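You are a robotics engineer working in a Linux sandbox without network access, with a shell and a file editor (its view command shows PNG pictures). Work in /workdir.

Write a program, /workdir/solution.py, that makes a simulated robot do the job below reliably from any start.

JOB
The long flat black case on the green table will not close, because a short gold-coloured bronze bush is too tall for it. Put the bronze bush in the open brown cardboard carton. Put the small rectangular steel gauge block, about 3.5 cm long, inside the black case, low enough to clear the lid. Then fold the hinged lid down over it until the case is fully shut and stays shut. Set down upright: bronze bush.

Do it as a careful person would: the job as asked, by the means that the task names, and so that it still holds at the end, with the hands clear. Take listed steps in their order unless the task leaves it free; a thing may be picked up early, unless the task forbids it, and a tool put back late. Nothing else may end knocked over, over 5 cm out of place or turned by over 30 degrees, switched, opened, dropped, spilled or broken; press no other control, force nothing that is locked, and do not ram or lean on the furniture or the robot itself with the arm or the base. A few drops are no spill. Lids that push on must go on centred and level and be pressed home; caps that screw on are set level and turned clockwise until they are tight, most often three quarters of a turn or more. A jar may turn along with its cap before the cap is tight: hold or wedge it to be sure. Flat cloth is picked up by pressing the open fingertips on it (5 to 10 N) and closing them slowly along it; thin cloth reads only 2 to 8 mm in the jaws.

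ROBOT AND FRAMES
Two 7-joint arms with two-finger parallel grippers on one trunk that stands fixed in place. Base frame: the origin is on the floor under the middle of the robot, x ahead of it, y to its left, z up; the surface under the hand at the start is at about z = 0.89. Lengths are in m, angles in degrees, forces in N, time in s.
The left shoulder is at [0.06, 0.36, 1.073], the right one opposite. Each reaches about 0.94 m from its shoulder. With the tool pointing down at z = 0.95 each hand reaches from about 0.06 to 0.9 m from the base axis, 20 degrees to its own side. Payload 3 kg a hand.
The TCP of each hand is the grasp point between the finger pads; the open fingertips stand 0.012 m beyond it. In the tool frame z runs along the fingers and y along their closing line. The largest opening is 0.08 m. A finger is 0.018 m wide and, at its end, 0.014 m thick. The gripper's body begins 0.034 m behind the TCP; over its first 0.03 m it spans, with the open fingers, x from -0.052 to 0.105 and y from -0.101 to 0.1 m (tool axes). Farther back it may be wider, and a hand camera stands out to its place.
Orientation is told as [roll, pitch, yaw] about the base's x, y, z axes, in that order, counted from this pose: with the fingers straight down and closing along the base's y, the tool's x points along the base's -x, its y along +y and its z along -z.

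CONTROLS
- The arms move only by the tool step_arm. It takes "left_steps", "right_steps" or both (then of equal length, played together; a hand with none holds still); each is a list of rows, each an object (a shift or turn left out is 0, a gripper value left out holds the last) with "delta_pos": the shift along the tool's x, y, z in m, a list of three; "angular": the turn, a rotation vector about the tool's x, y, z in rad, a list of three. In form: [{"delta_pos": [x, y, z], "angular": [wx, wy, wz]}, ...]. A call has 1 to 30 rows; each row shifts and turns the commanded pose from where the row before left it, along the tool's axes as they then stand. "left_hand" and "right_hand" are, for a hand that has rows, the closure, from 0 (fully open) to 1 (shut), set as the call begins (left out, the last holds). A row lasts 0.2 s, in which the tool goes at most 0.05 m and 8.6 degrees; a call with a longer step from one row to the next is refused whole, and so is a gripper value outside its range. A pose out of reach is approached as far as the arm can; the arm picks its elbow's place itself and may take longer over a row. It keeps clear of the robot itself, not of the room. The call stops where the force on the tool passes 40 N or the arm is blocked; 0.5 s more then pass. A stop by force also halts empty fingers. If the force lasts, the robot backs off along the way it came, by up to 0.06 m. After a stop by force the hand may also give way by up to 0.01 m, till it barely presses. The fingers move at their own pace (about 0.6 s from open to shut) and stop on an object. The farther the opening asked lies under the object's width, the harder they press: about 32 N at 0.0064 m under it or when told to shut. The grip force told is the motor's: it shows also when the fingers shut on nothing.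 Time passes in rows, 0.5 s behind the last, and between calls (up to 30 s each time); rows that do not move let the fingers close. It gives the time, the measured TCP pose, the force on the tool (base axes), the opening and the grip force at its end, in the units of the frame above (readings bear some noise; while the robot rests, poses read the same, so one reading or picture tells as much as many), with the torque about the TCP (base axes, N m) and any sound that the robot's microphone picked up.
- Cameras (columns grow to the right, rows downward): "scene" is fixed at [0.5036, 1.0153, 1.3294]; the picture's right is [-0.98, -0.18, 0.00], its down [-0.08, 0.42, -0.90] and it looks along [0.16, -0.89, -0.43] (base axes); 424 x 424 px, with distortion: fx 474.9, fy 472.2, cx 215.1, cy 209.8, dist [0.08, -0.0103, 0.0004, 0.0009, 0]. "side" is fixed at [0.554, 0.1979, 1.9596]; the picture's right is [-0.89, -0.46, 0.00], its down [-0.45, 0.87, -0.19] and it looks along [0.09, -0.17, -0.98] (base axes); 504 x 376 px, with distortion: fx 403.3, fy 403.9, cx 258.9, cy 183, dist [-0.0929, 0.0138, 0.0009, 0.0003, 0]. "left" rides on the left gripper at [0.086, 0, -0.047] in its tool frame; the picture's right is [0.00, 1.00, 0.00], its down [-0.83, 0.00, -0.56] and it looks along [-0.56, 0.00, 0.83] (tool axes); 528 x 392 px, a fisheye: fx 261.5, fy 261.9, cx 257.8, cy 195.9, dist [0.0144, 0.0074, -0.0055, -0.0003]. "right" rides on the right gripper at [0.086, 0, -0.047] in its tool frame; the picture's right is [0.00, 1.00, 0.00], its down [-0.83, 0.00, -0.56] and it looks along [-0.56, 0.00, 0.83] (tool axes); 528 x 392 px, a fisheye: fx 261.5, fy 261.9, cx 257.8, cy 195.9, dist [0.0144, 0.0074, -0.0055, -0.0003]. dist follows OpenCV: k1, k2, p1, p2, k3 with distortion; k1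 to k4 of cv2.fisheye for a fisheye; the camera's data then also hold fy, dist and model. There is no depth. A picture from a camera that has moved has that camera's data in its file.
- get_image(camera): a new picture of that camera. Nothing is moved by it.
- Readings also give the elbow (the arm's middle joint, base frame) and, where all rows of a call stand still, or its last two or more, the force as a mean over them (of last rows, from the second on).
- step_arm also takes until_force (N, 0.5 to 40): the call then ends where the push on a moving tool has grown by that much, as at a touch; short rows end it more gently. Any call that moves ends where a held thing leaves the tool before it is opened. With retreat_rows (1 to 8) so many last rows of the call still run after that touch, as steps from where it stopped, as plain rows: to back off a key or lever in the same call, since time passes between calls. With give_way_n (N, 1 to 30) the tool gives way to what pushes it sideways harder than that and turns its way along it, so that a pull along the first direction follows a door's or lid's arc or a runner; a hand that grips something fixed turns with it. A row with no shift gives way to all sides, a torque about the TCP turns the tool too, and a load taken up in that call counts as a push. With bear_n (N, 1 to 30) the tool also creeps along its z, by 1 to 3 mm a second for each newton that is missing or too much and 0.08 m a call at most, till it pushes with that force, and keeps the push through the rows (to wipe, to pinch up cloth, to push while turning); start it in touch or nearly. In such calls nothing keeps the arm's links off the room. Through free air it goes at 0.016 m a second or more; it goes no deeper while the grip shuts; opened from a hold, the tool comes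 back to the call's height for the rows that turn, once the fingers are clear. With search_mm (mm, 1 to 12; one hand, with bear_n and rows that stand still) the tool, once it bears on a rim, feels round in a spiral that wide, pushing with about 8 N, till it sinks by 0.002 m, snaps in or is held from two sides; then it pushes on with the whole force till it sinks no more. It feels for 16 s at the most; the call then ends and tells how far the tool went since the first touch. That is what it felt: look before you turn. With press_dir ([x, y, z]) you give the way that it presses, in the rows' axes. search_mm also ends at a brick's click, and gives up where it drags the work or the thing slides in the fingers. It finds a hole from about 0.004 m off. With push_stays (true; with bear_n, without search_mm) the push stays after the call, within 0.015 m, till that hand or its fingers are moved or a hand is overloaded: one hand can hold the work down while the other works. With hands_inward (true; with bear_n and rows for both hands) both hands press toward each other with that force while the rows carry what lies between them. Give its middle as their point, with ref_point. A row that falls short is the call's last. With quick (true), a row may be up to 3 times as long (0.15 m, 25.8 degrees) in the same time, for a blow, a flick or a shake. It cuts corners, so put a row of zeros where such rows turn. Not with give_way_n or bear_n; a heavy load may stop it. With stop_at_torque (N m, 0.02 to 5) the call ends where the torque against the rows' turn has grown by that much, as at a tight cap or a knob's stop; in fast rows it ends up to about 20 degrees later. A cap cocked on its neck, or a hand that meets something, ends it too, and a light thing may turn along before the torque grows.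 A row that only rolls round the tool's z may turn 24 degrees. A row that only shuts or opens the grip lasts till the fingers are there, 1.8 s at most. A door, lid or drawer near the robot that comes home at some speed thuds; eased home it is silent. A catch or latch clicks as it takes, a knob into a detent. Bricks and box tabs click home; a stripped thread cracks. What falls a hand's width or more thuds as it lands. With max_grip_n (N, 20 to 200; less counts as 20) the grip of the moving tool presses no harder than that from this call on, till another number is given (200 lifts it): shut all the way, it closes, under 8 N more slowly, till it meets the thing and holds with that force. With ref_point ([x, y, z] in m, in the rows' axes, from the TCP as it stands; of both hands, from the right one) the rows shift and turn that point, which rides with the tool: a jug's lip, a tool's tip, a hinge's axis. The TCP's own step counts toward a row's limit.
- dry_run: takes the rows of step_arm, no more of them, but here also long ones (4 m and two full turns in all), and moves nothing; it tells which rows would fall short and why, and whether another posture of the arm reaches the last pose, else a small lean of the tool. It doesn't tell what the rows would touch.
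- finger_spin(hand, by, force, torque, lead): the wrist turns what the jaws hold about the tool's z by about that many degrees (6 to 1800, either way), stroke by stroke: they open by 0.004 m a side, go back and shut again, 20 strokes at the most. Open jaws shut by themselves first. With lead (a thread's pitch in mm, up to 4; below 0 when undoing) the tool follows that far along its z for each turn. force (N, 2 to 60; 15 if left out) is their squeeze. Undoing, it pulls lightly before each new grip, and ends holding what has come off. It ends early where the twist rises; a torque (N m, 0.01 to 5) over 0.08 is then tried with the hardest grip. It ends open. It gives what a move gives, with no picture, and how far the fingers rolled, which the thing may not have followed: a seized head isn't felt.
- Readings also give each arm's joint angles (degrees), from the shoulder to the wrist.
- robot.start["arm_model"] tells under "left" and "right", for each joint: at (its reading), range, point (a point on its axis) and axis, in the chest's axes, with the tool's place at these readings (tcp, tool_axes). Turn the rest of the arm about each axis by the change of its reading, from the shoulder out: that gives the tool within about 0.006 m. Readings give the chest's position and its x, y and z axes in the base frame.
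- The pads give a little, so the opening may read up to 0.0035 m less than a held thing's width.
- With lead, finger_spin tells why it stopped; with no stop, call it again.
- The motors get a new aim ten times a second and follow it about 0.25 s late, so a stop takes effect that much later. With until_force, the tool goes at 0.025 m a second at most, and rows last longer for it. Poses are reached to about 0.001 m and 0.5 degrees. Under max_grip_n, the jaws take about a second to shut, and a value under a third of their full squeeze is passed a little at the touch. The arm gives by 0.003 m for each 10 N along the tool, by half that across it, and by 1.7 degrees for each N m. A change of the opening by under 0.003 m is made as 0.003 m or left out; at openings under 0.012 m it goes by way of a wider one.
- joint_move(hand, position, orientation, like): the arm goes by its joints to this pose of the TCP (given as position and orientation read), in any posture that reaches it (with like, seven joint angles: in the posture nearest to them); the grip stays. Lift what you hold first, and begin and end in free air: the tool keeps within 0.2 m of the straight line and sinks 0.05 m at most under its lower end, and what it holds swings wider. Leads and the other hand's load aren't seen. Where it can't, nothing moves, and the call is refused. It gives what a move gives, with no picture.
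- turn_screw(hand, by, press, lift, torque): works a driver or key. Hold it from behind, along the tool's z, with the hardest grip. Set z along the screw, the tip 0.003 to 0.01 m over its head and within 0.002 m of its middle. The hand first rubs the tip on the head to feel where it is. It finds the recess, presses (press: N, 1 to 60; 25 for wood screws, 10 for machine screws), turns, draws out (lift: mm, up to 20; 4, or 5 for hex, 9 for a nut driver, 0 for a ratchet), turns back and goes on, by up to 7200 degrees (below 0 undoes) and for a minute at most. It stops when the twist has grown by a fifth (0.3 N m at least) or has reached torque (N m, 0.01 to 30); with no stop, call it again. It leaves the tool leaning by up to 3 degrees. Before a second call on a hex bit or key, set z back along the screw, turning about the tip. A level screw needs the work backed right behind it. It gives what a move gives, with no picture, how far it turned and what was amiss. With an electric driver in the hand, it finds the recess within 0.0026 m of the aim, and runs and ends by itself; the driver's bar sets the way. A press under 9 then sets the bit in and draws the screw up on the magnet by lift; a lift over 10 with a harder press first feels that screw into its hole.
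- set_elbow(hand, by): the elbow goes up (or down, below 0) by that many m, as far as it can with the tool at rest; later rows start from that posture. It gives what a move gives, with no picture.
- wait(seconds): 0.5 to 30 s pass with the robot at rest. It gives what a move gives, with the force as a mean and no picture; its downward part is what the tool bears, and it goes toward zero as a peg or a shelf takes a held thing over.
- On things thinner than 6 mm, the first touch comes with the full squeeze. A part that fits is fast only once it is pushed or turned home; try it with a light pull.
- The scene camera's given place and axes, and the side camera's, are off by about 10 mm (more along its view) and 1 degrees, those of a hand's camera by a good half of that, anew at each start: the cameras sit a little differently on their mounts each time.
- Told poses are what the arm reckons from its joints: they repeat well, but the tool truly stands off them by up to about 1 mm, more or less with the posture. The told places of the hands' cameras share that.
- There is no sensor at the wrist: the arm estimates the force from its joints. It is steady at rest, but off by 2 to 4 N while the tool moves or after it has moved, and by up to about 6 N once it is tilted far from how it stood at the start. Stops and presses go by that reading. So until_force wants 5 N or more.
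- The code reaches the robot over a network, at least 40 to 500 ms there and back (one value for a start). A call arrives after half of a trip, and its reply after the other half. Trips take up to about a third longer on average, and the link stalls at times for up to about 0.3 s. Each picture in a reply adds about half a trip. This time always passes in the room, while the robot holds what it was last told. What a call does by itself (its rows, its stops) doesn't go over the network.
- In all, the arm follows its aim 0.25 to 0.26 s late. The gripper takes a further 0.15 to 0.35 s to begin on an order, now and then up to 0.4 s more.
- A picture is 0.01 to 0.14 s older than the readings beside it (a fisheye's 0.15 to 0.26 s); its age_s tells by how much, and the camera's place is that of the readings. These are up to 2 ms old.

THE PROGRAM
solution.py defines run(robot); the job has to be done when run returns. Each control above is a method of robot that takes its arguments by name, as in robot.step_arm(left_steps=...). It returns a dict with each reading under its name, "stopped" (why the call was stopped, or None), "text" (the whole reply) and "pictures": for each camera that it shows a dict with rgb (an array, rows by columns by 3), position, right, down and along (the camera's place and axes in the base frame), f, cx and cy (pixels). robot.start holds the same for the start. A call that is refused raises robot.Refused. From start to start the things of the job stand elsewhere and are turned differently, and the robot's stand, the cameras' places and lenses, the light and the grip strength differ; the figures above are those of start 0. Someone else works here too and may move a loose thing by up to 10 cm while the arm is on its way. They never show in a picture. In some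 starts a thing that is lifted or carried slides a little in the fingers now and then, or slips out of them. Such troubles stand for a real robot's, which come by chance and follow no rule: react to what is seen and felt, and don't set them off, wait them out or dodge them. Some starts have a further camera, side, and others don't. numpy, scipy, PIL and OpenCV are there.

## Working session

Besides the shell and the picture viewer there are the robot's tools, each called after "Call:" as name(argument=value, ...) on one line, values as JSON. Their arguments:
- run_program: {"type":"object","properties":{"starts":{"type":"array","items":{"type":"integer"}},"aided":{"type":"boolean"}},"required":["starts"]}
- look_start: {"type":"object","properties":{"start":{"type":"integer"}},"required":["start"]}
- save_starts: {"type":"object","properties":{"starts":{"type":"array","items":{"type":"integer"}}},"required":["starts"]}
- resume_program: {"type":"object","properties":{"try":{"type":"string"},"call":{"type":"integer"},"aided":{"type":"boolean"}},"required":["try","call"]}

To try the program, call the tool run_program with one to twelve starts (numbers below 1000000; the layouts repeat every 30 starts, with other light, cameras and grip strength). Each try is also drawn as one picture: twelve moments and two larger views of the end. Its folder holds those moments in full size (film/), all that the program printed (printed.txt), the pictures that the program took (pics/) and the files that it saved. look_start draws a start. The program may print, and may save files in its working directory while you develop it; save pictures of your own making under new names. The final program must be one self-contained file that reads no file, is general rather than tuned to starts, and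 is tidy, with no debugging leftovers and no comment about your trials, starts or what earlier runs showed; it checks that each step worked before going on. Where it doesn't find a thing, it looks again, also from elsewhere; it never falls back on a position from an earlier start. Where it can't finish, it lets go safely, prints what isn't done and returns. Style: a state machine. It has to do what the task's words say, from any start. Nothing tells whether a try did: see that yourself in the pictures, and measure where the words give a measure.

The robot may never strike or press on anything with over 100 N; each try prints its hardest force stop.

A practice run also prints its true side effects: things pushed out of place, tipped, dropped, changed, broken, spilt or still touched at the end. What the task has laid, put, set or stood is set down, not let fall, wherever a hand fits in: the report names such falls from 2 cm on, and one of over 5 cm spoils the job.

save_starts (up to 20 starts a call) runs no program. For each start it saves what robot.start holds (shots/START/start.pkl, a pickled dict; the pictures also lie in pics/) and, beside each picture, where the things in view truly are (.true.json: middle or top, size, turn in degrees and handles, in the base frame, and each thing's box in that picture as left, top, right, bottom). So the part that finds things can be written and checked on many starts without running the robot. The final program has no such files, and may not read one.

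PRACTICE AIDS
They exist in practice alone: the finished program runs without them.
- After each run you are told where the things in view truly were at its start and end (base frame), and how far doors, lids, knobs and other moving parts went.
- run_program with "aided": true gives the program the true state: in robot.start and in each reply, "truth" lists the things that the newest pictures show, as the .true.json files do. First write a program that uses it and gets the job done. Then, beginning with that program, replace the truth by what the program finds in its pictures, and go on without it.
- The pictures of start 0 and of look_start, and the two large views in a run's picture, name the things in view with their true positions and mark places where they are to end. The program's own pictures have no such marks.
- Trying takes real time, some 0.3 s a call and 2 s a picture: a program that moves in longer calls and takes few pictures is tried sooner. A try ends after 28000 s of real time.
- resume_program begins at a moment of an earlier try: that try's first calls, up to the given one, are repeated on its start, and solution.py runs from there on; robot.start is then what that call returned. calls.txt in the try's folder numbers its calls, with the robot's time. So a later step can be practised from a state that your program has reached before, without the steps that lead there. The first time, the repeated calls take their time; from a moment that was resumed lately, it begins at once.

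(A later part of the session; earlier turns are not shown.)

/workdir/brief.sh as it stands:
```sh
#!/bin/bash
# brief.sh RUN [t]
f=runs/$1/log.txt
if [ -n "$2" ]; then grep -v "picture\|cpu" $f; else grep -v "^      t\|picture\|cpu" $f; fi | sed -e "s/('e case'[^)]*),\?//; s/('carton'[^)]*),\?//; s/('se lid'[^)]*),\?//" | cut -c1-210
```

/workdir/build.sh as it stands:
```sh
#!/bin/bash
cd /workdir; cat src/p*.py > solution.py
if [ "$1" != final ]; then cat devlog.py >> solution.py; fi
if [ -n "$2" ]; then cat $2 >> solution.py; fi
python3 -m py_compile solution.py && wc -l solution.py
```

Call:
run_program(starts=[222,252,282,312,342,372,402,432], aided=true)

```text
start 222: the program ran to its end; ended at 255 s after 80 calls; force stops 0; side effects: none; picture: runs/045_start222/film.png
truly, at the start (base frame, m): bronze bush middle [0.659, -0.015, 0.906], turned 90.0 degrees; parts carton top [0.573, 0.271, 0.893], turned 68.0 degrees; gauge block middle [0.924, 0.032, 0.897], turned -160.0 degrees; gauge case top [0.659, -0.015, 0.894], turned 93.0 degrees; gauge case lid middle [0.664, -0.084, 0.955], turned to 105.0 degrees (shut 0.0, open 105.0); job list sheet middle [0.559, -0.275, 0.893], its own corners [[0.441, -0.399, 0.893], [0.65, -0.42, 0.893], [0.677, -0.151, 0.893], [0.468, -0.131, 0.893]], 100% lying open; marker pen middle [0.541, 0.177, 0.902], turned 91.0 degrees; red clipboard middle [0.559, -0.262, 0.896], turned 84.0 degrees; open parts carton middle [0.573, 0.271, 0.92], turned 68.0 degrees; red clipboard clip middle [0.573, -0.132, 0.901], turned to -0.0 degrees (shut 0.0, open 28.0); black gauge case middle [0.659, -0.015, 0.899], turned 93.0 degrees
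truly, at the end (base frame, m): bronze bush middle [0.588, 0.313, 0.905], turned 132.0 degrees; parts carton top [0.573, 0.271, 0.893], turned 68.0 degrees; gauge block middle [0.659, -0.019, 0.898], turned 100.0 degrees; gauge case top [0.659, -0.015, 0.894], turned 93.0 degrees; gauge case lid middle [0.661, -0.015, 0.914], turned to -0.0 degrees (shut 0.0, open 105.0)
truly, parts that move: gauge case lid turns from 0 (shut) to 105 (open) degrees: 105 at the start, -0 to 105 on the way, -0 at the end; red clipboard clip turns from 0 (shut) to 28 (open) degrees: -0 at the start, -0 to -0 on the way, -0 at the end
carry: the hand was stopped on its way
recover: the part has slipped out of the fingers
The job is done.
t 255.3 pictures 25 surveys 1

start 252: the program ran to its end; ended at 262 s after 88 calls; force stops 0; side effects: none; picture: runs/045_start252/film.png
truly, at the start (base frame, m): bronze bush middle [0.659, -0.015, 0.906], turned 90.0 degrees; parts carton top [0.573, 0.271, 0.893], turned 68.0 degrees; gauge block middle [0.924, 0.032, 0.897], turned -160.0 degrees; gauge case top [0.659, -0.015, 0.894], turned 93.0 degrees; gauge case lid middle [0.664, -0.084, 0.955], turned to 105.0 degrees (shut 0.0, open 105.0); red clipboard middle [0.559, -0.262, 0.896], turned 84.0 degrees; job list sheet middle [0.559, -0.275, 0.893], its own corners [[0.441, -0.399, 0.893], [0.65, -0.42, 0.893], [0.677, -0.151, 0.893], [0.468, -0.131, 0.893]], 100% lying open; marker pen middle [0.541, 0.177, 0.902], turned 91.0 degrees; red clipboard clip middle [0.573, -0.132, 0.901], turned to -0.0 degrees (shut 0.0, open 28.0); open parts carton middle [0.573, 0.271, 0.92], turned 68.0 degrees; black gauge case middle [0.659, -0.015, 0.899], turned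 93.0 degrees; packing list sheet middle [0.861, -0.291, 0.89], its own corners [[0.943, -0.135, 0.89], [0.73, -0.173, 0.891], [0.778, -0.447, 0.89], [0.991, -0.41, 0.89]], 100% lying open; stores slip middle [0.859, -0.048, 0.89], its own corners [[0.912, -0.096, 0.89], [0.896, 0.013, 0.89], [0.807, 0.001, 0.89], [0.823, -0.108, 0.89]], 100% lying open
truly, at the end (base frame, m): bronze bush middle [0.589, 0.314, 0.905], turned 159.0 degrees; parts carton top [0.573, 0.271, 0.893], turned 68.0 degrees; gauge block middle [0.658, -0.018, 0.901], turned 3.0 degrees; gauge case top [0.659, -0.015, 0.894], turned 93.0 degrees; gauge case lid middle [0.661, -0.015, 0.914], turned to -0.0 degrees (shut 0.0, open 105.0)
truly, parts that move: gauge case lid turns from 0 (shut) to 105 (open) degrees: 105 at the start, -0 to 105 on the way, -0 at the end; red clipboard clip turns from 0 (shut) to 28 (open) degrees: -0 at the start, -0 to -0 on the way, -0 at the end
grasp: the hand was stopped on its way
The job is done.
t 261.9 pictures 26 surveys 1

start 282: the program ran to its end; ended at 295 s after 97 calls; force stops 0; side effects: none; picture: runs/045_start282/film.png
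truly, at the start (base frame, m): bronze bush middle [0.659, -0.015, 0.906], turned 90.0 degrees; parts carton top [0.573, 0.271, 0.893], turned 68.0 degrees; gauge block middle [0.924, 0.032, 0.897], turned -160.0 degrees; gauge case top [0.659, -0.015, 0.894], turned 93.0 degrees; gauge case lid middle [0.664, -0.084, 0.955], turned to 105.0 degrees (shut 0.0, open 105.0); open parts carton middle [0.573, 0.271, 0.92], turned 68.0 degrees; red clipboard clip middle [0.573, -0.132, 0.901], turned to -0.0 degrees (shut 0.0, open 28.0); red clipboard middle [0.559, -0.263, 0.896], turned 84.0 degrees; job list sheet middle [0.559, -0.275, 0.893], its own corners [[0.441, -0.4, 0.893], [0.65, -0.42, 0.893], [0.677, -0.151, 0.893], [0.468, -0.131, 0.893]], 100% lying open; marker pen middle [0.541, 0.176, 0.902], turned 91.0 degrees; black gauge case middle [0.659, -0.015, 0.899], turned 93.0 degrees; packing list sheet middle [0.86, -0.292, 0.89], its own corners [[0.943, -0.135, 0.89], [0.73, -0.173, 0.891], [0.778, -0.448, 0.89], [0.991, -0.41, 0.89]], 100% lying open; stores slip middle [0.859, -0.048, 0.89], its own corners [[0.912, -0.096, 0.89], [0.896, 0.013, 0.89], [0.807, 0.0, 0.89], [0.823, -0.109, 0.89]], 100% lying open
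truly, at the end (base frame, m): bronze bush middle [0.563, 0.298, 0.905], turned 159.0 degrees; parts carton top [0.573, 0.271, 0.893], turned 68.0 degrees; gauge block middle [0.655, -0.018, 0.901], turned 3.0 degrees; gauge case top [0.659, -0.016, 0.894], turned 93.0 degrees; gauge case lid middle [0.661, -0.015, 0.914], turned to -0.0 degrees (shut 0.0, open 105.0)
truly, parts that move: gauge case lid turns from 0 (shut) to 105 (open) degrees: 105 at the start, -0 to 105 on the way, -0 at the end; red clipboard clip turns from 0 (shut) to 28 (open) degrees: -0 at the start, -0 to -0 on the way, -0 at the end
grasp: the bronze bush is no longer where it was
The job is done.
t 295.0 pictures 31 surveys 1

start 312: the program ran to its end; ended at 252 s after 79 calls; force stops 0; side effects: none; picture: runs/045_start312/film.png
truly, at the start (base frame, m): bronze bush middle [0.659, -0.015, 0.906], turned 90.0 degrees; parts carton top [0.573, 0.271, 0.893], turned 68.0 degrees; gauge block middle [0.924, 0.032, 0.897], turned -160.0 degrees; gauge case top [0.659, -0.015, 0.894], turned 93.0 degrees; gauge case lid middle [0.664, -0.084, 0.955], turned to 105.0 degrees (shut 0.0, open 105.0); open parts carton middle [0.573, 0.271, 0.92], turned 68.0 degrees; marker pen middle [0.541, 0.176, 0.902], turned 91.0 degrees; job list sheet middle [0.559, -0.275, 0.893], its own corners [[0.441, -0.4, 0.893], [0.65, -0.42, 0.893], [0.677, -0.151, 0.893], [0.468, -0.131, 0.893]], 100% lying open; red clipboard middle [0.559, -0.263, 0.896], turned 84.0 degrees; red clipboard clip middle [0.573, -0.132, 0.901], turned to -0.0 degrees (shut 0.0, open 28.0); black gauge case middle [0.659, -0.015, 0.899], turned 93.0 degrees; packing list sheet middle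 [0.86, -0.292, 0.89], its own corners [[0.943, -0.135, 0.89], [0.73, -0.173, 0.891], [0.778, -0.448, 0.89], [0.991, -0.41, 0.89]], 100% lying open
truly, at the end (base frame, m): bronze bush middle [0.59, 0.314, 0.905], turned 134.0 degrees; parts carton top [0.573, 0.271, 0.893], turned 68.0 degrees; gauge block middle [0.702, -0.022, 0.901], turned -177.0 degrees; gauge case top [0.659, -0.015, 0.894], turned 93.0 degrees; gauge case lid middle [0.661, -0.015, 0.914], turned to -0.0 degrees (shut 0.0, open 105.0)
truly, parts that move: gauge case lid turns from 0 (shut) to 105 (open) degrees: 105 at the start, -0 to 105 on the way, -0 at the end; red clipboard clip turns from 0 (shut) to 28 (open) degrees: -0 at the start, -0 to -0 on the way, -0 at the end
grasp: the part has slipped out of the fingers
The job is done.
t 252.0 pictures 25 surveys 1

start 342: the program ran to its end; ended at 269 s after 82 calls; force stops 0; side effects: none; picture: runs/045_start342/film.png
truly, at the start (base frame, m): bronze bush middle [0.659, -0.015, 0.906], turned 90.0 degrees; parts carton top [0.573, 0.271, 0.893], turned 68.0 degrees; gauge block middle [0.924, 0.032, 0.897], turned -160.0 degrees; gauge case top [0.659, -0.015, 0.894], turned 93.0 degrees; gauge case lid middle [0.664, -0.084, 0.955], turned to 105.0 degrees (shut 0.0, open 105.0); red clipboard clip middle [0.573, -0.132, 0.901], turned to -0.0 degrees (shut 0.0, open 28.0); red clipboard middle [0.559, -0.262, 0.896], turned 84.0 degrees; job list sheet middle [0.559, -0.275, 0.893], its own corners [[0.441, -0.399, 0.893], [0.65, -0.42, 0.893], [0.677, -0.151, 0.893], [0.468, -0.131, 0.893]], 100% lying open; black gauge case middle [0.659, -0.015, 0.899], turned 93.0 degrees; open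 parts carton middle [0.573, 0.271, 0.92], turned 68.0 degrees; marker pen middle [0.541, 0.177, 0.902], turned 91.0 degrees; packing list sheet middle [0.861, -0.291, 0.89], its own corners [[0.943, -0.135, 0.89], [0.73, -0.173, 0.891], [0.778, -0.447, 0.89], [0.991, -0.41, 0.89]], 100% lying open; stores slip middle [0.859, -0.048, 0.89], its own corners [[0.912, -0.096, 0.89], [0.896, 0.013, 0.89], [0.807, 0.001, 0.89], [0.823, -0.108, 0.89]], 100% lying open
truly, at the end (base frame, m): bronze bush middle [0.589, 0.316, 0.905], turned 156.0 degrees; parts carton top [0.573, 0.271, 0.893], turned 68.0 degrees; gauge block middle [0.656, -0.019, 0.901], turned 3.0 degrees; gauge case top [0.659, -0.015, 0.894], turned 93.0 degrees; gauge case lid middle [0.661, -0.015, 0.914], turned to -0.0 degrees (shut 0.0, open 105.0)
truly, parts that move: gauge case lid turns from 0 (shut) to 105 (open) degrees: 105 at the start, -0 to 105 on the way, -0 at the end; red clipboard clip turns from 0 (shut) to 28 (open) degrees: -0 at the start, -0 to -0 on the way, -0 at the end
The job is done.
t 269.3 pictures 26 surveys 1

start 372: the program ran to its end; ended at 258 s after 83 calls; force stops 0; side effects: none; picture: runs/045_start372/film.png
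truly, at the start (base frame, m): bronze bush middle [0.659, -0.015, 0.906], turned 90.0 degrees; parts carton top [0.573, 0.271, 0.893], turned 68.0 degrees; gauge block middle [0.924, 0.032, 0.897], turned -160.0 degrees; gauge case top [0.659, -0.015, 0.894], turned 93.0 degrees; gauge case lid middle [0.664, -0.084, 0.955], turned to 105.0 degrees (shut 0.0, open 105.0); red clipboard clip middle [0.573, -0.132, 0.901], turned to -0.0 degrees (shut 0.0, open 28.0); red clipboard middle [0.559, -0.262, 0.896], turned 84.0 degrees; job list sheet middle [0.559, -0.275, 0.893], its own corners [[0.441, -0.399, 0.893], [0.65, -0.42, 0.893], [0.677, -0.151, 0.893], [0.468, -0.131, 0.893]], 100% lying open; open parts carton middle [0.573, 0.271, 0.92], turned 68.0 degrees; black gauge case middle [0.659, -0.015, 0.899], turned 93.0 degrees; marker pen middle [0.541, 0.177, 0.902], turned 91.0 degrees
truly, at the end (base frame, m): bronze bush middle [0.589, 0.314, 0.905], turned 157.0 degrees; parts carton top [0.573, 0.271, 0.893], turned 68.0 degrees; gauge block middle [0.656, -0.018, 0.901], turned 3.0 degrees; gauge case top [0.659, -0.015, 0.894], turned 93.0 degrees; gauge case lid middle [0.661, -0.015, 0.914], turned to -0.0 degrees (shut 0.0, open 105.0)
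truly, parts that move: gauge case lid turns from 0 (shut) to 105 (open) degrees: 105 at the start, -0 to 105 on the way, -0 at the end; red clipboard clip turns from 0 (shut) to 28 (open) degrees: -0 at the start, -0 to -0 on the way, -0 at the end
The job is done.
t 258.1 pictures 26 surveys 1

start 402: the program ran to its end; ended at 508 s after 166 calls; force stops 0; side effects: none; picture: runs/045_start402/film.png
truly, at the start (base frame, m): bronze bush middle [0.659, -0.015, 0.906], turned 90.0 degrees; parts carton top [0.573, 0.271, 0.893], turned 68.0 degrees; gauge block middle [0.924, 0.032, 0.897], turned -160.0 degrees; gauge case top [0.659, -0.015, 0.894], turned 93.0 degrees; gauge case lid middle [0.664, -0.084, 0.955], turned to 105.0 degrees (shut 0.0, open 105.0); marker pen middle [0.541, 0.176, 0.902], turned 91.0 degrees; open parts carton middle [0.573, 0.271, 0.92], turned 68.0 degrees; red clipboard clip middle [0.573, -0.132, 0.901], turned to -0.0 degrees (shut 0.0, open 28.0); red clipboard middle [0.559, -0.263, 0.896], turned 84.0 degrees; job list sheet middle [0.559, -0.275, 0.893], its own corners [[0.441, -0.4, 0.893], [0.65, -0.42, 0.893], [0.677, -0.151, 0.893], [0.468, -0.131, 0.893]], 100% lying open; black gauge case middle [0.659, -0.015, 0.899], turned 93.0 degrees
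truly, at the end (base frame, m): bronze bush middle [0.573, 0.321, 0.905], turned 153.0 degrees; parts carton top [0.573, 0.271, 0.893], turned 68.0 degrees; gauge block middle [0.657, -0.017, 0.898], turned 108.0 degrees; gauge case top [0.659, -0.015, 0.894], turned 93.0 degrees; gauge case lid middle [0.661, -0.015, 0.914], turned to -0.0 degrees (shut 0.0, open 105.0)
truly, parts that move: gauge case lid turns from 0 (shut) to 105 (open) degrees: 105 at the start, -0 to 105 on the way, -0 at the end; red clipboard clip turns from 0 (shut) to 28 (open) degrees: -0 at the start, -0 to -0 on the way, -0 at the end
grasp: the part has slipped out of the fingers
grasp: the part has slipped out of the fingers
grasp: the part has slipped out of the fingers
grasp: the part has slipped out of the fingers
carry: the part has slipped out of the fingers
grasp: the gauge block is no longer where it was
carry: the part has slipped out of the fingers
grasp: the part has slipped out of the fingers
The job is done.
t 507.6 pictures 52 surveys 1

start 432: the program ran to its end; ended at 510 s after 174 calls; force stops 0; side effects: none; picture: runs/045_start432/film.png
truly, at the start (base frame, m): bronze bush middle [0.659, -0.015, 0.906], turned 90.0 degrees; parts carton top [0.573, 0.271, 0.893], turned 68.0 degrees; gauge block middle [0.924, 0.032, 0.897], turned -160.0 degrees; gauge case top [0.659, -0.015, 0.894], turned 93.0 degrees; gauge case lid middle [0.664, -0.084, 0.955], turned to 105.0 degrees (shut 0.0, open 105.0); open parts carton middle [0.573, 0.271, 0.92], turned 68.0 degrees; marker pen middle [0.541, 0.177, 0.902], turned 91.0 degrees; job list sheet middle [0.559, -0.275, 0.893], its own corners [[0.441, -0.399, 0.893], [0.65, -0.42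, 0.893], [0.677, -0.151, 0.893], [0.468, -0.131, 0.893]], 100% lying open; red clipboard middle [0.559, -0.262, 0.896], turned 84.0 degrees; red clipboard clip middle [0.573, -0.132, 0.901], turned to -0.0 degrees (shut 0.0, open 28.0); black gauge case middle [0.659, -0.015, 0.899], turned 93.0 degrees
truly, at the end (base frame, m): bronze bush middle [0.591, 0.32, 0.905], turned 125.0 degrees; parts carton top [0.573, 0.271, 0.893], turned 68.0 degrees; gauge block middle [0.656, -0.018, 0.901], turned 3.0 degrees; gauge case top [0.659, -0.015, 0.894], turned 93.0 degrees; gauge case lid middle [0.66, -0.015, 0.914], turned to -0.0 degrees (shut 0.0, open 105.0)
truly, parts that move: gauge case lid turns from 0 (shut) to 105 (open) degrees: 105 at the start, -0 to 105 on the way, -0 at the end; red clipboard clip turns from 0 (shut) to 28 (open) degrees: -0 at the start, -0 to -0 on the way, -0 at the end
grasp: the part has slipped out of the fingers
grasp: the part has slipped out of the fingers
The job is done.
t 509.9 pictures 54 surveys 1
```

```bash
cd /workdir && ./build.sh final && awk 'length>120' solution.py | wc -l && wc -l solution.py && grep -n -i -E "devlog|debug|truth|open\(|pickle|trial|start [0-9]|layout" solution.py | head; ./brief.sh 045_start252 t | head -80
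```

```text
1975 solution.py
0
1975 solution.py
SURVEY step 0
      t4.7 l 20 [0.3864, 0.5123, 1.2496] [0.1, 0.0, -0.1] F [0.3, 1.0, -1.0] w 0.0801 j7 -15.6 el1.37  
      t8.3 r 15 [0.6425, -0.2158, 1.15] [-0.1, 0.0, -56.2] F [-1.7, -2.1, -1.0] w 0.0801 j7 70.4 el1.38  
      t12.6 r 17 [0.7002, -0.2014, 1.13] [-0.1, 0.1, 13.9] F [-2.0, -0.2, -2.9] w 0.0801 j7 1.9 el1.35  
      t16.8 r 17 [0.6619, -0.2112, 1.1504] [-0.1, -0.4, 83.9] F [0.3, -0.5, -1.5] w 0.0801 j7 -68.2 el1.37  
      t22.5 r 24 [0.387, -0.5117, 1.2511] [-0.4, 0.0, 0.3] F [-1.0, -1.5, -1.3] w 0.0801 j7 -25.0 el1.38  
      t27.9 l 24 [0.6346, 0.1835, 1.1522] [-0.2, 0.0, 53.0] F [-0.6, 1.4, -0.5] w 0.0801 j7 71.1 el1.38  
      t32.2 l 17 [0.6906, 0.1665, 1.1304] [-0.2, 0.2, -16.9] F [-0.3, 1.4, 0.6] w 0.0801 j7 3.6 el1.35  
      t36.4 l 17 [0.653, 0.1785, 1.1498] [0.2, 0.3, -87.4] F [0.3, 0.7, 0.3] w 0.0801 j7 -67.1 el1.37  
    search [('Block[0.923, 0.0323, 110.0, 0.89, 0.014]', 0.67), ('Block[0.658, -0.043, 75.0, 0.894, 0.035]', 0.27), ('Block[0.664, 0.0133, 155.0, 0.894, 0.014]', 0.17)]
    Case[0.6585, -0.018, 3.0, 105.0] Carton[0.5695, 0.269, 68.25]
    truth [('e bush', [0.659, -0.015, 0.906], 90.0, 0), (' block', [0.924, 0.032, 0.897], -160.0, 0),   ]
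SEARCH step 0
    search [('Bush[0.6598, -0.0171, 35.0, 0.894, 1.0, 0.0]', 0.85), ('Bush[0.6596, -0.0175, 13.75, 0.894, 1.0, 0.0]', 0.83), ('Bush[0.521, -0.1136, 167.5, 0.89, 0.0, 0.0]', 0.09)]
INSPECT step 0
      t58.2 l 24 [0.593, 0.0199, 1.0048] [0.1, 15.2, 150.3] F [-1.0, 1.5, 1.0] w 0.0801 j7 -166.1 el1.36  
      t61.7 l 12 [0.6517, -0.0117, 1.0552] [-0.1, -12.0, 150.0] F [1.5, 2.4, 0.7] w 0.0801 j7 -168.7 el1.26  
    search [('Bush[0.659, -0.0151, 11.25, 0.894, 1.0, 0.0]', 0.92)]
    truth [('e bush', [0.659, -0.015, 0.906], 90.0, 0), (' block', [0.924, 0.032, 0.897], -160.0, 0),   ]
PLAN step 0
GRASP step 0
    grip left [ 0.659  -0.0151  0.92  ] closing 20 lean 0->0 open 0.047 skew 0 cost 0.56 direct True
      t74.5 l 29 [0.6587, -0.0164, 0.9899] [-0.4, -0.1, -70.2] F [1.4, 1.2, 0.7] w 0.0469 j7 -34.3 el1.29  
    confirm Bush[0.6601, -0.0159, 99.4869, 0.894, 1.0, 1.0] 0.93
      t78.5 l 6 [0.6595, -0.0145, 0.9201] [0.1, -0.2, -69.7] F [1.9, 1.6, -0.1] w 0.0469 j7 -33.1 el1.28  
      t79.9 l 2 [0.6595, -0.0145, 0.9202] [0.1, -0.2, -69.7] F [1.7, 1.8, 0.0] w 0.0224 j7 -33.1 el1.28  
      t82.3 l 9 [0.659, -0.0154, 0.9896] [0.1, 0.4, -70.2] F [0.1, 0.9, -0.4] w 0.0224 j7 -33.9 el1.29  
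CARRY step 0
      t88.5 l 25 [0.5874, 0.3161, 0.9885] [0.1, 0.0, -3.1] F [0.3, 3.5, -0.7] w 0.022 j7 1.8 el1.38  
SET_DOWN step 0
      t91.6 l 4 [0.5877, 0.3151, 0.9337] [-0.4, -0.1, -3.1] F [0.6, 1.7, 0.9] w 0.022 j7 1.0 el1.37  
      t94.2 l 14 [0.5884, 0.3147, 0.9239] [-0.1, 0.0, -2.8] F [0.0, 2.2, 1.2] w 0.022 j7 1.7 el1.37 stopped in row 10 (left hand): the force on the tool changed by as muc 
      t95.8 l 8 [0.589, 0.3147, 0.9234] [0.0, 0.0, -2.8] F [0.3, 2.6, 1.3] w 0.022 j7 1.7 el1.37 stopped in row 5 (left hand): the force on the tool changed by as much 
      t97.2 l 7 [0.5883, 0.3145, 0.9234] [0.0, 0.0, -2.8] F [0.4, 2.3, 1.3] w 0.022 j7 1.8 el1.37 stopped in row 4 (left hand): the force on the tool changed by as much 
      t98.6 l 2 [0.5883, 0.3145, 0.9233] [0.0, 0.0, -2.8] F [0.6, 1.9, 0.9] w 0.0469 j7 1.8 el1.37  
      t101.0 l 9 [0.5876, 0.316, 0.9935] [0.0, 0.1, -3.3] F [0.6, 2.2, -0.6] w 0.0469 j7 1.4 el1.39  
INSPECT step 0
      t104.5 l 11 [0.6356, 0.3062, 1.0205] [0.0, 0.1, -9.7] F [-1.0, 2.3, -0.4] w 0.0801 j7 -4.5 el1.37  
      t108.1 l 13 [0.6962, 0.2956, 1.0102] [-0.1, 29.7, -10.1] F [0.7, 1.8, -2.8] w 0.0801 j7 -4.0 el1.25  
    search [('Bush[0.5896, 0.3145, 1.25, 0.893, 1.0, 0.0]', 0.9), ('Bush[0.7383, 0.4285, 0.0, 0.89, 1.0, 0.0]', 0.0), ('Bush[0.6683, 0.4645, 0.0, 0.89, 1.0, 0.0]', 0.0)]
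    truth [('e bush', [0.589, 0.314, 0.905], 159.0, 0), (' block', [0.924, 0.032, 0.897], -160.0, 0),   ]
SEARCH step 1
    search [('Block[0.923, 0.0323, 110.0, 0.89, 0.014]', 0.67), ('Block[0.658, -0.043, 75.0, 0.894, 0.035]', 0.27), ('Block[0.664, 0.0133, 155.0, 0.894, 0.014]', 0.17)]
INSPECT step 1
      t117.6 l 30 [0.8233, 0.0493, 0.9998] [-0.2, 14.8, 169.8] F [-0.6, 0.1, 2.3] w 0.0801 j7 -157.0 el1.20  
      t118.8 l 3 [0.8234, 0.0493, 0.9998] [-0.2, 14.8, 169.8] F [-0.9, 0.2, 2.1] w 0.0801 j7 -157.0 el1.20  
      t122.0 l 11 [0.8024, 0.0536, 0.9726] [0.0, 29.9, 170.0] F [-1.6, 0.6, 1.8] w 0.0801 j7 -143.2 el1.26  
    search [('Block[0.9227, 0.032, 110.0, 0.89, 0.014]', 0.97), ('Block[0.9227, 0.032, 110.0, 0.89, 0.009]', 0.45), ('Block[0.8567, -0.0002, 10.0, 0.89, 0.035]', 0.29)]
    truth [('e bush', [0.589, 0.314, 0.905], 159.0, 0), (' block', [0.924, 0.032, 0.897], -160.0, 0),   ]
PLAN step 1
GRASP step 1
    grip left [0.9198 0.0322 0.9068] closing -94 lean -47->-47 open 0.058 skew 0 cost 5.29 direct False
      t133.0 l 15 [0.8789, 0.0353, 0.9448] [0.2, 47.1, 175.6] F [-1.2, 1.8, 1.8] w 0.0581 j7 -123.6 el1.17  
      t133.9 elbow [0.8789, 0.0355, 0.9449] [16.6, 57.4, 6.4, 63.4, -51.2, 19.4, -123.6] [0.3549, 0.262, 1.1739] None
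    confirm Block[0.9227, 0.032, 110.0, 0.89, 0.014] 0.84
      t138.6 l 15 [0.9203, 0.0326, 0.906] [0.2, 47.1, 175.6] F [0.7, 1.6, 1.0] w 0.0581 j7 -139.6 el1.05  
      t140.5 l 2 [0.9201, 0.0325, 0.9057] [0.2, 47.0, 175.7] F [0.8, 1.5, 1.3] w 0.0339 j7 -139.5 el1.05  
      t142.3 l 16 [0.9115, 0.0327, 0.9147] [-0.5, 46.9, 175.1] F [-1.2, -0.7, 1.9] w 0.0077 j7 -133.4 el1.09 stopped in row 6 (left hand): the held thing left the tool; the comman 
    !! Setback('the hand was stopped on its way')
RECOVER step 1
      t144.4 l 7 [0.8676, 0.0359, 0.9557] [-0.5, 46.9, 175.2] F [-0.9, 0.0, 2.1] w 0.0077 j7 -121.7 el1.19  
CARRY step 1
      t149.4 l 21 [0.7446, 0.1405, 0.9595] [0.1, 47.0, -110.8] F [2.5, 2.4, 0.3] w 0.0077 j7 -64.0 el1.25  
SET_DOWN step 1
      t152.4 l 4 [0.7595, 0.1771, 0.9222] [0.1, 47.0, -111.3] F [0.6, 2.9, 0.4] w 0.0077 j7 -63.4 el1.24  
      t154.7 l 15 [0.7595, 0.1768, 0.9151] [0.0, 47.1, -111.3] F [0.8, 3.4, 1.6] w 0.0077 j7 -63.0 el1.24 stopped in row 8 (left hand): the force on the tool changed by as much 
      t156.1 l 10 [0.7594, 0.1767, 0.9151] [0.0, 47.1, -110.9] F [0.4, 2.9, 1.8] w 0.0077 j7 -62.8 el1.24 stopped in row 4 (left hand): the force on the tool changed by as much 
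      t157.4 l 10 [0.7594, 0.1766, 0.9151] [0.0, 47.1, -110.9] F [0.7, 3.1, 2.0] w 0.0077 j7 -62.8 el1.24 stopped in row 4 (left hand): the force on the tool changed by as much 
      t159.4 l 2 [0.7594, 0.1766, 0.9151] [0.0, 47.1, -110.8] F [0.6, 2.9, 1.4] w 0.0574 j7 -62.8 el1.24  
      t161.9 l 9 [0.7442, 0.1398, 0.9672] [-0.3, 46.9, -111.5] F [1.3, 2.6, 0.0] w 0.0574 j7 -64.9 el1.26  
INSPECT step 1
      t165.5 l 13 [0.7343, 0.107, 1.0054] [0.1, 15.1, -110.0] F [0.3, 2.4, 0.6] w 0.0801 j7 -78.4 el1.28  
      t168.9 l 12 [0.7533, 0.159, 1.028] [0.0, -12.1, -110.0] F [-0.7, 2.0, -0.1] w 0.0801 j7 -96.9 el1.28  
    search [('Block[0.7647, 0.1897, 70.0, 0.89, 0.014]', 0.96), ('Block[0.767, 0.1889, 70.0, 0.89, 0.009]', 0.42), ('Block[0.764, 0.1882, 80.0, 0.89, 0.035]', 0.24)]
    truth [('e bush', [0.589, 0.314, 0.905], 159.0, 0), (' block', [0.764, 0.189, 0.897], -22.0, 0),   ]
PLAN step 1
GRASP step 1
    grip left [0.7647 0.1897 0.9053] closing -20 lean 9->9 open 0.031 skew 0 cost 0.04 direct True
      t178.6 l 11 [0.7674, 0.1977, 0.9738] [-0.2, -9.2, -110.0] F [-1.2, 1.0, 0.2] w 0.0315 j7 -99.4 el1.27  
    confirm Block[0.7647, 0.1897, 70.0, 0.89, 0.014] 0.87
```

```bash
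cd /workdir && ./brief.sh 045_start222 t | head -90
```

```text
SURVEY step 0
      t4.5 l 19 [0.3865, 0.5119, 1.2498] [-0.2, 0.1, -0.1] F [1.8, -1.5, 2.4] w 0.0799 j7 -15.2 el1.37  
      t7.9 r 14 [0.6381, -0.1998, 1.1495] [-0.2, 0.0, -54.4] F [0.2, -0.5, 0.1] w 0.0799 j7 71.1 el1.38  
      t12.0 r 16 [0.6958, -0.1832, 1.1316] [0.0, -0.2, 15.3] F [-1.0, -1.1, -1.0] w 0.0799 j7 3.6 el1.34  
      t16.3 r 17 [0.658, -0.1942, 1.1497] [0.1, 0.0, 85.6] F [-0.7, -0.1, -1.0] w 0.0799 j7 -66.9 el1.37  
      t22.0 r 24 [0.3862, -0.512, 1.2495] [-0.2, 0.0, 0.1] F [-0.1, -0.4, -0.7] w 0.0799 j7 -28.0 el1.38  
      t27.5 l 24 [0.6316, 0.1764, 1.1489] [0.0, 0.0, 52.1] F [2.1, -0.7, 3.1] w 0.0799 j7 71.0 el1.38  
      t31.6 l 16 [0.6889, 0.1579, 1.1301] [0.2, 0.2, -17.7] F [-0.7, -1.9, 0.7] w 0.0799 j7 3.7 el1.34  
      t35.9 l 17 [0.649, 0.1698, 1.1499] [0.1, 0.0, -87.9] F [3.1, -1.4, 3.2] w 0.0799 j7 -66.9 el1.37  
    search [('Block[0.9245, 0.0315, 110.0, 0.89, 0.014]', 0.69), ('Block[0.6095, -0.5408, 0.0, 0.89, 0.014]', 0.2), ('Block[0.6538, -0.0418, 0.0, 0.894, 0.035]', 0.19)]
    Case[0.658, -0.019, 2.625, 105.0] Carton[0.569, 0.2655, 68.625]
    truth [('e bush', [0.659, -0.015, 0.906], 90.0, 0), (' block', [0.924, 0.032, 0.897], -160.0, 0),   ]
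SEARCH step 0
    search [('Bush[0.6609, -0.0181, 35.0, 0.894, 1.0, 0.0]', 0.86), ('Bush[0.66, -0.0166, 16.25, 0.894, 1.0, 0.0]', 0.8), ('Bush[0.4602, 0.231, 87.5, 0.89, 0.0, 0.0]', 0.43)]
INSPECT step 0
      t57.6 l 24 [0.5948, 0.02, 1.0041] [-0.2, 15.1, 149.9] F [2.5, -2.0, 0.0] w 0.0799 j7 -166.4 el1.36  
      t61.2 l 12 [0.6533, -0.0132, 1.0554] [0.1, -12.1, 149.9] F [0.7, -0.5, 1.8] w 0.0799 j7 -169.0 el1.25  
    search [('Bush[0.6585, -0.0165, -3.75, 0.894, 1.0, 0.0]', 0.93)]
    truth [('e bush', [0.659, -0.015, 0.906], 90.0, 0), (' block', [0.924, 0.032, 0.897], -160.0, 0),   ]
PLAN step 0
GRASP step 0
    grip left [ 0.6585 -0.0165  0.92  ] closing 20 lean 0->0 open 0.047 skew 0 cost 0.56 direct True
      t73.9 l 29 [0.6581, -0.0167, 0.9899] [0.0, -0.4, -69.9] F [3.4, -1.3, 2.5] w 0.0469 j7 -33.9 el1.30  
    confirm Bush[0.66, -0.0165, 76.8861, 0.894, 1.0, 1.0] 0.92
      t77.9 l 6 [0.6585, -0.0157, 0.9197] [-0.1, 0.1, -69.9] F [1.4, -1.9, 0.7] w 0.0469 j7 -33.2 el1.27  
      t79.4 l 2 [0.6585, -0.0157, 0.9199] [-0.1, 0.1, -69.9] F [1.2, -2.0, 0.8] w 0.0224 j7 -33.2 el1.27  
      t81.8 l 9 [0.6588, -0.0171, 0.9905] [-0.1, 0.1, -69.9] F [2.3, -1.8, -0.8] w 0.0224 j7 -33.7 el1.29  
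CARRY step 0
      t88.0 l 25 [0.5881, 0.3117, 0.9894] [0.3, -0.2, -27.8] F [1.3, -2.2, 3.1] w 0.0224 j7 -22.3 el1.38  
SET_DOWN step 0
      t91.3 l 4 [0.5877, 0.3125, 0.934] [-0.2, 0.1, -27.3] F [0.9, -1.0, 1.4] w 0.0224 j7 -22.3 el1.37  
      t94.5 l 15 [0.5883, 0.3125, 0.9187] [-0.2, 0.1, -27.3] F [0.2, -3.2, 0.7] w 0.0224 j7 -22.3 el1.37 stopped in row 13 (left hand): the force on the tool changed by as muc 
      t96.0 l 2 [0.5883, 0.3124, 0.9187] [-0.2, 0.1, -27.3] F [0.1, -3.2, 0.5] w 0.0466 j7 -22.3 el1.37  
      t98.4 l 9 [0.5855, 0.312, 0.9893] [0.3, -0.1, -27.3] F [-0.3, -1.5, 3.2] w 0.0466 j7 -21.8 el1.39  
INSPECT step 0
      t101.9 l 11 [0.6304, 0.2885, 1.02] [-0.2, 0.0, -29.7] F [2.0, -0.5, 1.3] w 0.0796 j7 -22.7 el1.38  
      t105.7 l 13 [0.6824, 0.2575, 1.0095] [-0.2, 29.8, -30.3] F [2.6, -2.6, 3.0] w 0.0796 j7 -17.1 el1.27  
    search [('Bush[0.5879, 0.3112, 21.25, 0.893, 1.0, 0.0]', 0.89), ('Bush[0.7206, 0.4322, 165.0, 0.89, 0.0, 0.0]', 0.42), ('Bush[0.6683, 0.4625, 0.0, 0.89, 1.0, 0.0]', 0.0)]
    truth [('e bush', [0.588, 0.313, 0.905], 132.0, 0), (' block', [0.924, 0.032, 0.897], -160.0, 0),   ]
SEARCH step 1
    search [('Block[0.9245, 0.0315, 110.0, 0.89, 0.014]', 0.69), ('Block[0.6095, -0.5408, 0.0, 0.89, 0.014]', 0.2), ('Block[0.6538, -0.0418, 0.0, 0.894, 0.035]', 0.19)]
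INSPECT step 1
      t115.2 l 30 [0.8471, 0.0452, 1.0156] [-0.6, 30.0, 169.4] F [-0.2, -2.5, 2.4] w 0.0796 j7 -150.1 el1.22  
      t116.0 l 1 [0.847, 0.0451, 1.0156] [-0.6, 30.0, 169.5] F [-0.3, -2.7, 2.4] w 0.0796 j7 -150.1 el1.22  
      t119.2 l 11 [0.803, 0.0524, 0.972] [0.2, 30.0, 169.9] F [-1.5, -0.6, 1.4] w 0.0796 j7 -142.9 el1.25  
    search [('Block[0.9235, 0.0313, 110.0, 0.89, 0.014]', 0.94), ('Block[0.922, 0.0305, 110.0, 0.89, 0.009]', 0.49), ('Block[0.8672, -0.061, 10.0, 0.89, 0.035]', 0.27)]
    truth [('e bush', [0.588, 0.313, 0.905], 132.0, 0), (' block', [0.924, 0.032, 0.897], -160.0, 0),   ]
PLAN step 1
GRASP step 1
    grip left [0.9205 0.0315 0.9068] closing -94 lean -47->-47 open 0.058 skew 0 cost 5.29 direct False
      t130.2 l 15 [0.8811, 0.0352, 0.9444] [0.0, 46.8, 175.8] F [1.4, -1.1, 1.4] w 0.0575 j7 -123.8 el1.17  
      t131.2 elbow [0.8811, 0.0352, 0.9443] [16.1, 58.1, 7.6, 62.2, -51.7, 20.7, -123.9] [0.3563, 0.2629, 1.1709] None
    confirm Block[0.9235, 0.0313, 110.0, 0.89, 0.014] 0.79
      t136.4 l 18 [0.9198, 0.0313, 0.9077] [0.0, 47.0, 175.5] F [1.3, -1.8, -0.1] w 0.0575 j7 -139.0 el1.05  
      t138.4 l 2 [0.9197, 0.0313, 0.9078] [-0.1, 47.0, 175.4] F [1.5, -1.2, 0.0] w 0.0343 j7 -139.0 el1.05  
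      t142.8 l 19 [0.881, 0.034, 0.9431] [-0.1, 47.0, 175.4] F [1.7, -1.9, 1.3] w 0.0343 j7 -125.1 el1.17  
CARRY step 1
      t149.7 l 30 [0.8432, 0.0977, 1.0005] [32.6, -20.1, -93.7] F [1.0, -1.6, -1.3] w 0.0343 j7 -70.8 el1.26  
      t155.3 l 30 [0.7759, 0.2102, 0.9991] [-20.6, 40.9, 55.4] F [2.2, -2.0, 0.9] w 0.0058 j7 49.8 el1.26 stopped in row 26 (left hand): the held thing left the tool; the comma thud
    !! Setback('the hand was stopped on its way')
RECOVER step 1
      t156.3 l 2 [0.7758, 0.2102, 0.9991] [-20.6, 40.9, 55.4] F [3.1, -2.0, 0.9] w 0.0 j7 49.8 el1.26  
    !! Setback('the part has slipped out of the fingers')
RECOVER step 1
      t157.4 l 2 [0.7758, 0.2102, 0.9992] [-20.6, 40.9, 55.4] F [2.8, -1.9, 0.9] w 0.0 j7 49.8 el1.26  
INSPECT step 1
      t161.7 l 13 [0.8023, 0.2824, 1.0048] [-0.2, 15.1, 69.9] F [0.2, -1.4, 0.8] w 0.0796 j7 68.8 el1.24  
      t165.1 l 12 [0.7832, 0.2308, 1.0272] [0.4, -12.0, 70.2] F [0.5, -0.2, 1.5] w 0.0796 j7 84.8 el1.28  
    search [('Block[0.7928, 0.2167, 150.0, 0.89, 0.009]', 0.99), ('Block[0.7921, 0.2152, 150.0, 0.89, 0.014]', 0.48), ('Block[0.7808, 0.2212, 65.0, 0.89, 0.035]', 0.08)]
    truth [('e bush', [0.588, 0.313, 0.905], 132.0, 0), (' block', [0.793, 0.218, 0.894], -30.0, 90),   ]
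PLAN step 1
GRASP step 1
    grip left [0.7928 0.2167 0.9053] closing 60 lean 9->9 open 0.036 skew 0 cost 0.04 direct True
      t174.2 l 23 [0.7853, 0.2209, 0.9743] [0.1, -9.2, -30.1] F [0.1, -1.1, 0.9] w 0.0364 j7 -16.8 el1.29  
    confirm Block[0.7921, 0.2175, 150.0, 0.89, 0.009] 0.79
      t178.2 l 6 [0.793, 0.2165, 0.905] [0.1, -9.2, -30.1] F [0.3, -1.0, 1.6] w 0.0364 j7 -16.2 el1.25  
      t179.7 l 2 [0.793, 0.2165, 0.9051] [0.1, -9.1, -30.1] F [0.5, -0.7, 2.0] w 0.0133 j7 -16.2 el1.25  
      t182.1 l 9 [0.7856, 0.2207, 0.9751] [0.1, -9.1, -30.1] F [1.5, -0.4, 0.6] w 0.0133 j7 -16.8 el1.29  
CARRY step 1
      t186.9 l 20 [0.6581, -0.0105, 0.9787] [-0.4, -9.2, -87.1] F [0.0, -0.3, 1.9] w 0.0129 j7 -51.7 el1.30  
SET_DOWN step 1
      t190.1 l 4 [0.6582, -0.0189, 0.9248] [0.0, -9.0, -87.2] F [1.2, 0.1, 0.4] w 0.0129 j7 -50.2 el1.28  
      t193.2 l 15 [0.6587, -0.0188, 0.9116] [0.0, -8.9, -87.7] F [1.4, -0.7, 2.8] w 0.0129 j7 -50.6 el1.27 stopped in row 13 (left hand): the force on the tool changed by as muc 
      t194.7 l 2 [0.6587, -0.0188, 0.9116] [0.0, -8.9, -87.7] F [1.4, -1.1, 2.7] w 0.036 j7 -50.6 el1.27  
      t197.2 l 9 [0.6566, -0.0103, 0.9808] [0.0, -9.0, -87.2] F [1.0, -2.3, 2.4] w 0.036 j7 -51.5 el1.30  
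INSPECT step 1
      t201.1 l 11 [0.6584, -0.0301, 1.0405] [0.3, 0.0, -90.2] F [2.1, -1.2, 1.7] w 0.0796 j7 -49.1 el1.29  
      t207.2 l 25 [0.7, 0.005, 1.0198] [0.4, 0.2, 30.1] F [2.8, -2.6, 1.1] w 0.0796 j7 60.9 el1.28  
    search [('Block[0.6584, -0.0198, 95.0, 0.894, 0.009]', 0.97), ('Block[0.6472, 0.0192, 90.0, 0.894, 0.035]', 0.4), ('Block[0.6689, -0.0183, 95.0, 0.894, 0.014]', 0.38)]
    truth [('e bush', [0.588, 0.313, 0.905], 132.0, 0), (' block', [0.659, -0.019, 0.898], 93.0, 90),   ]
```

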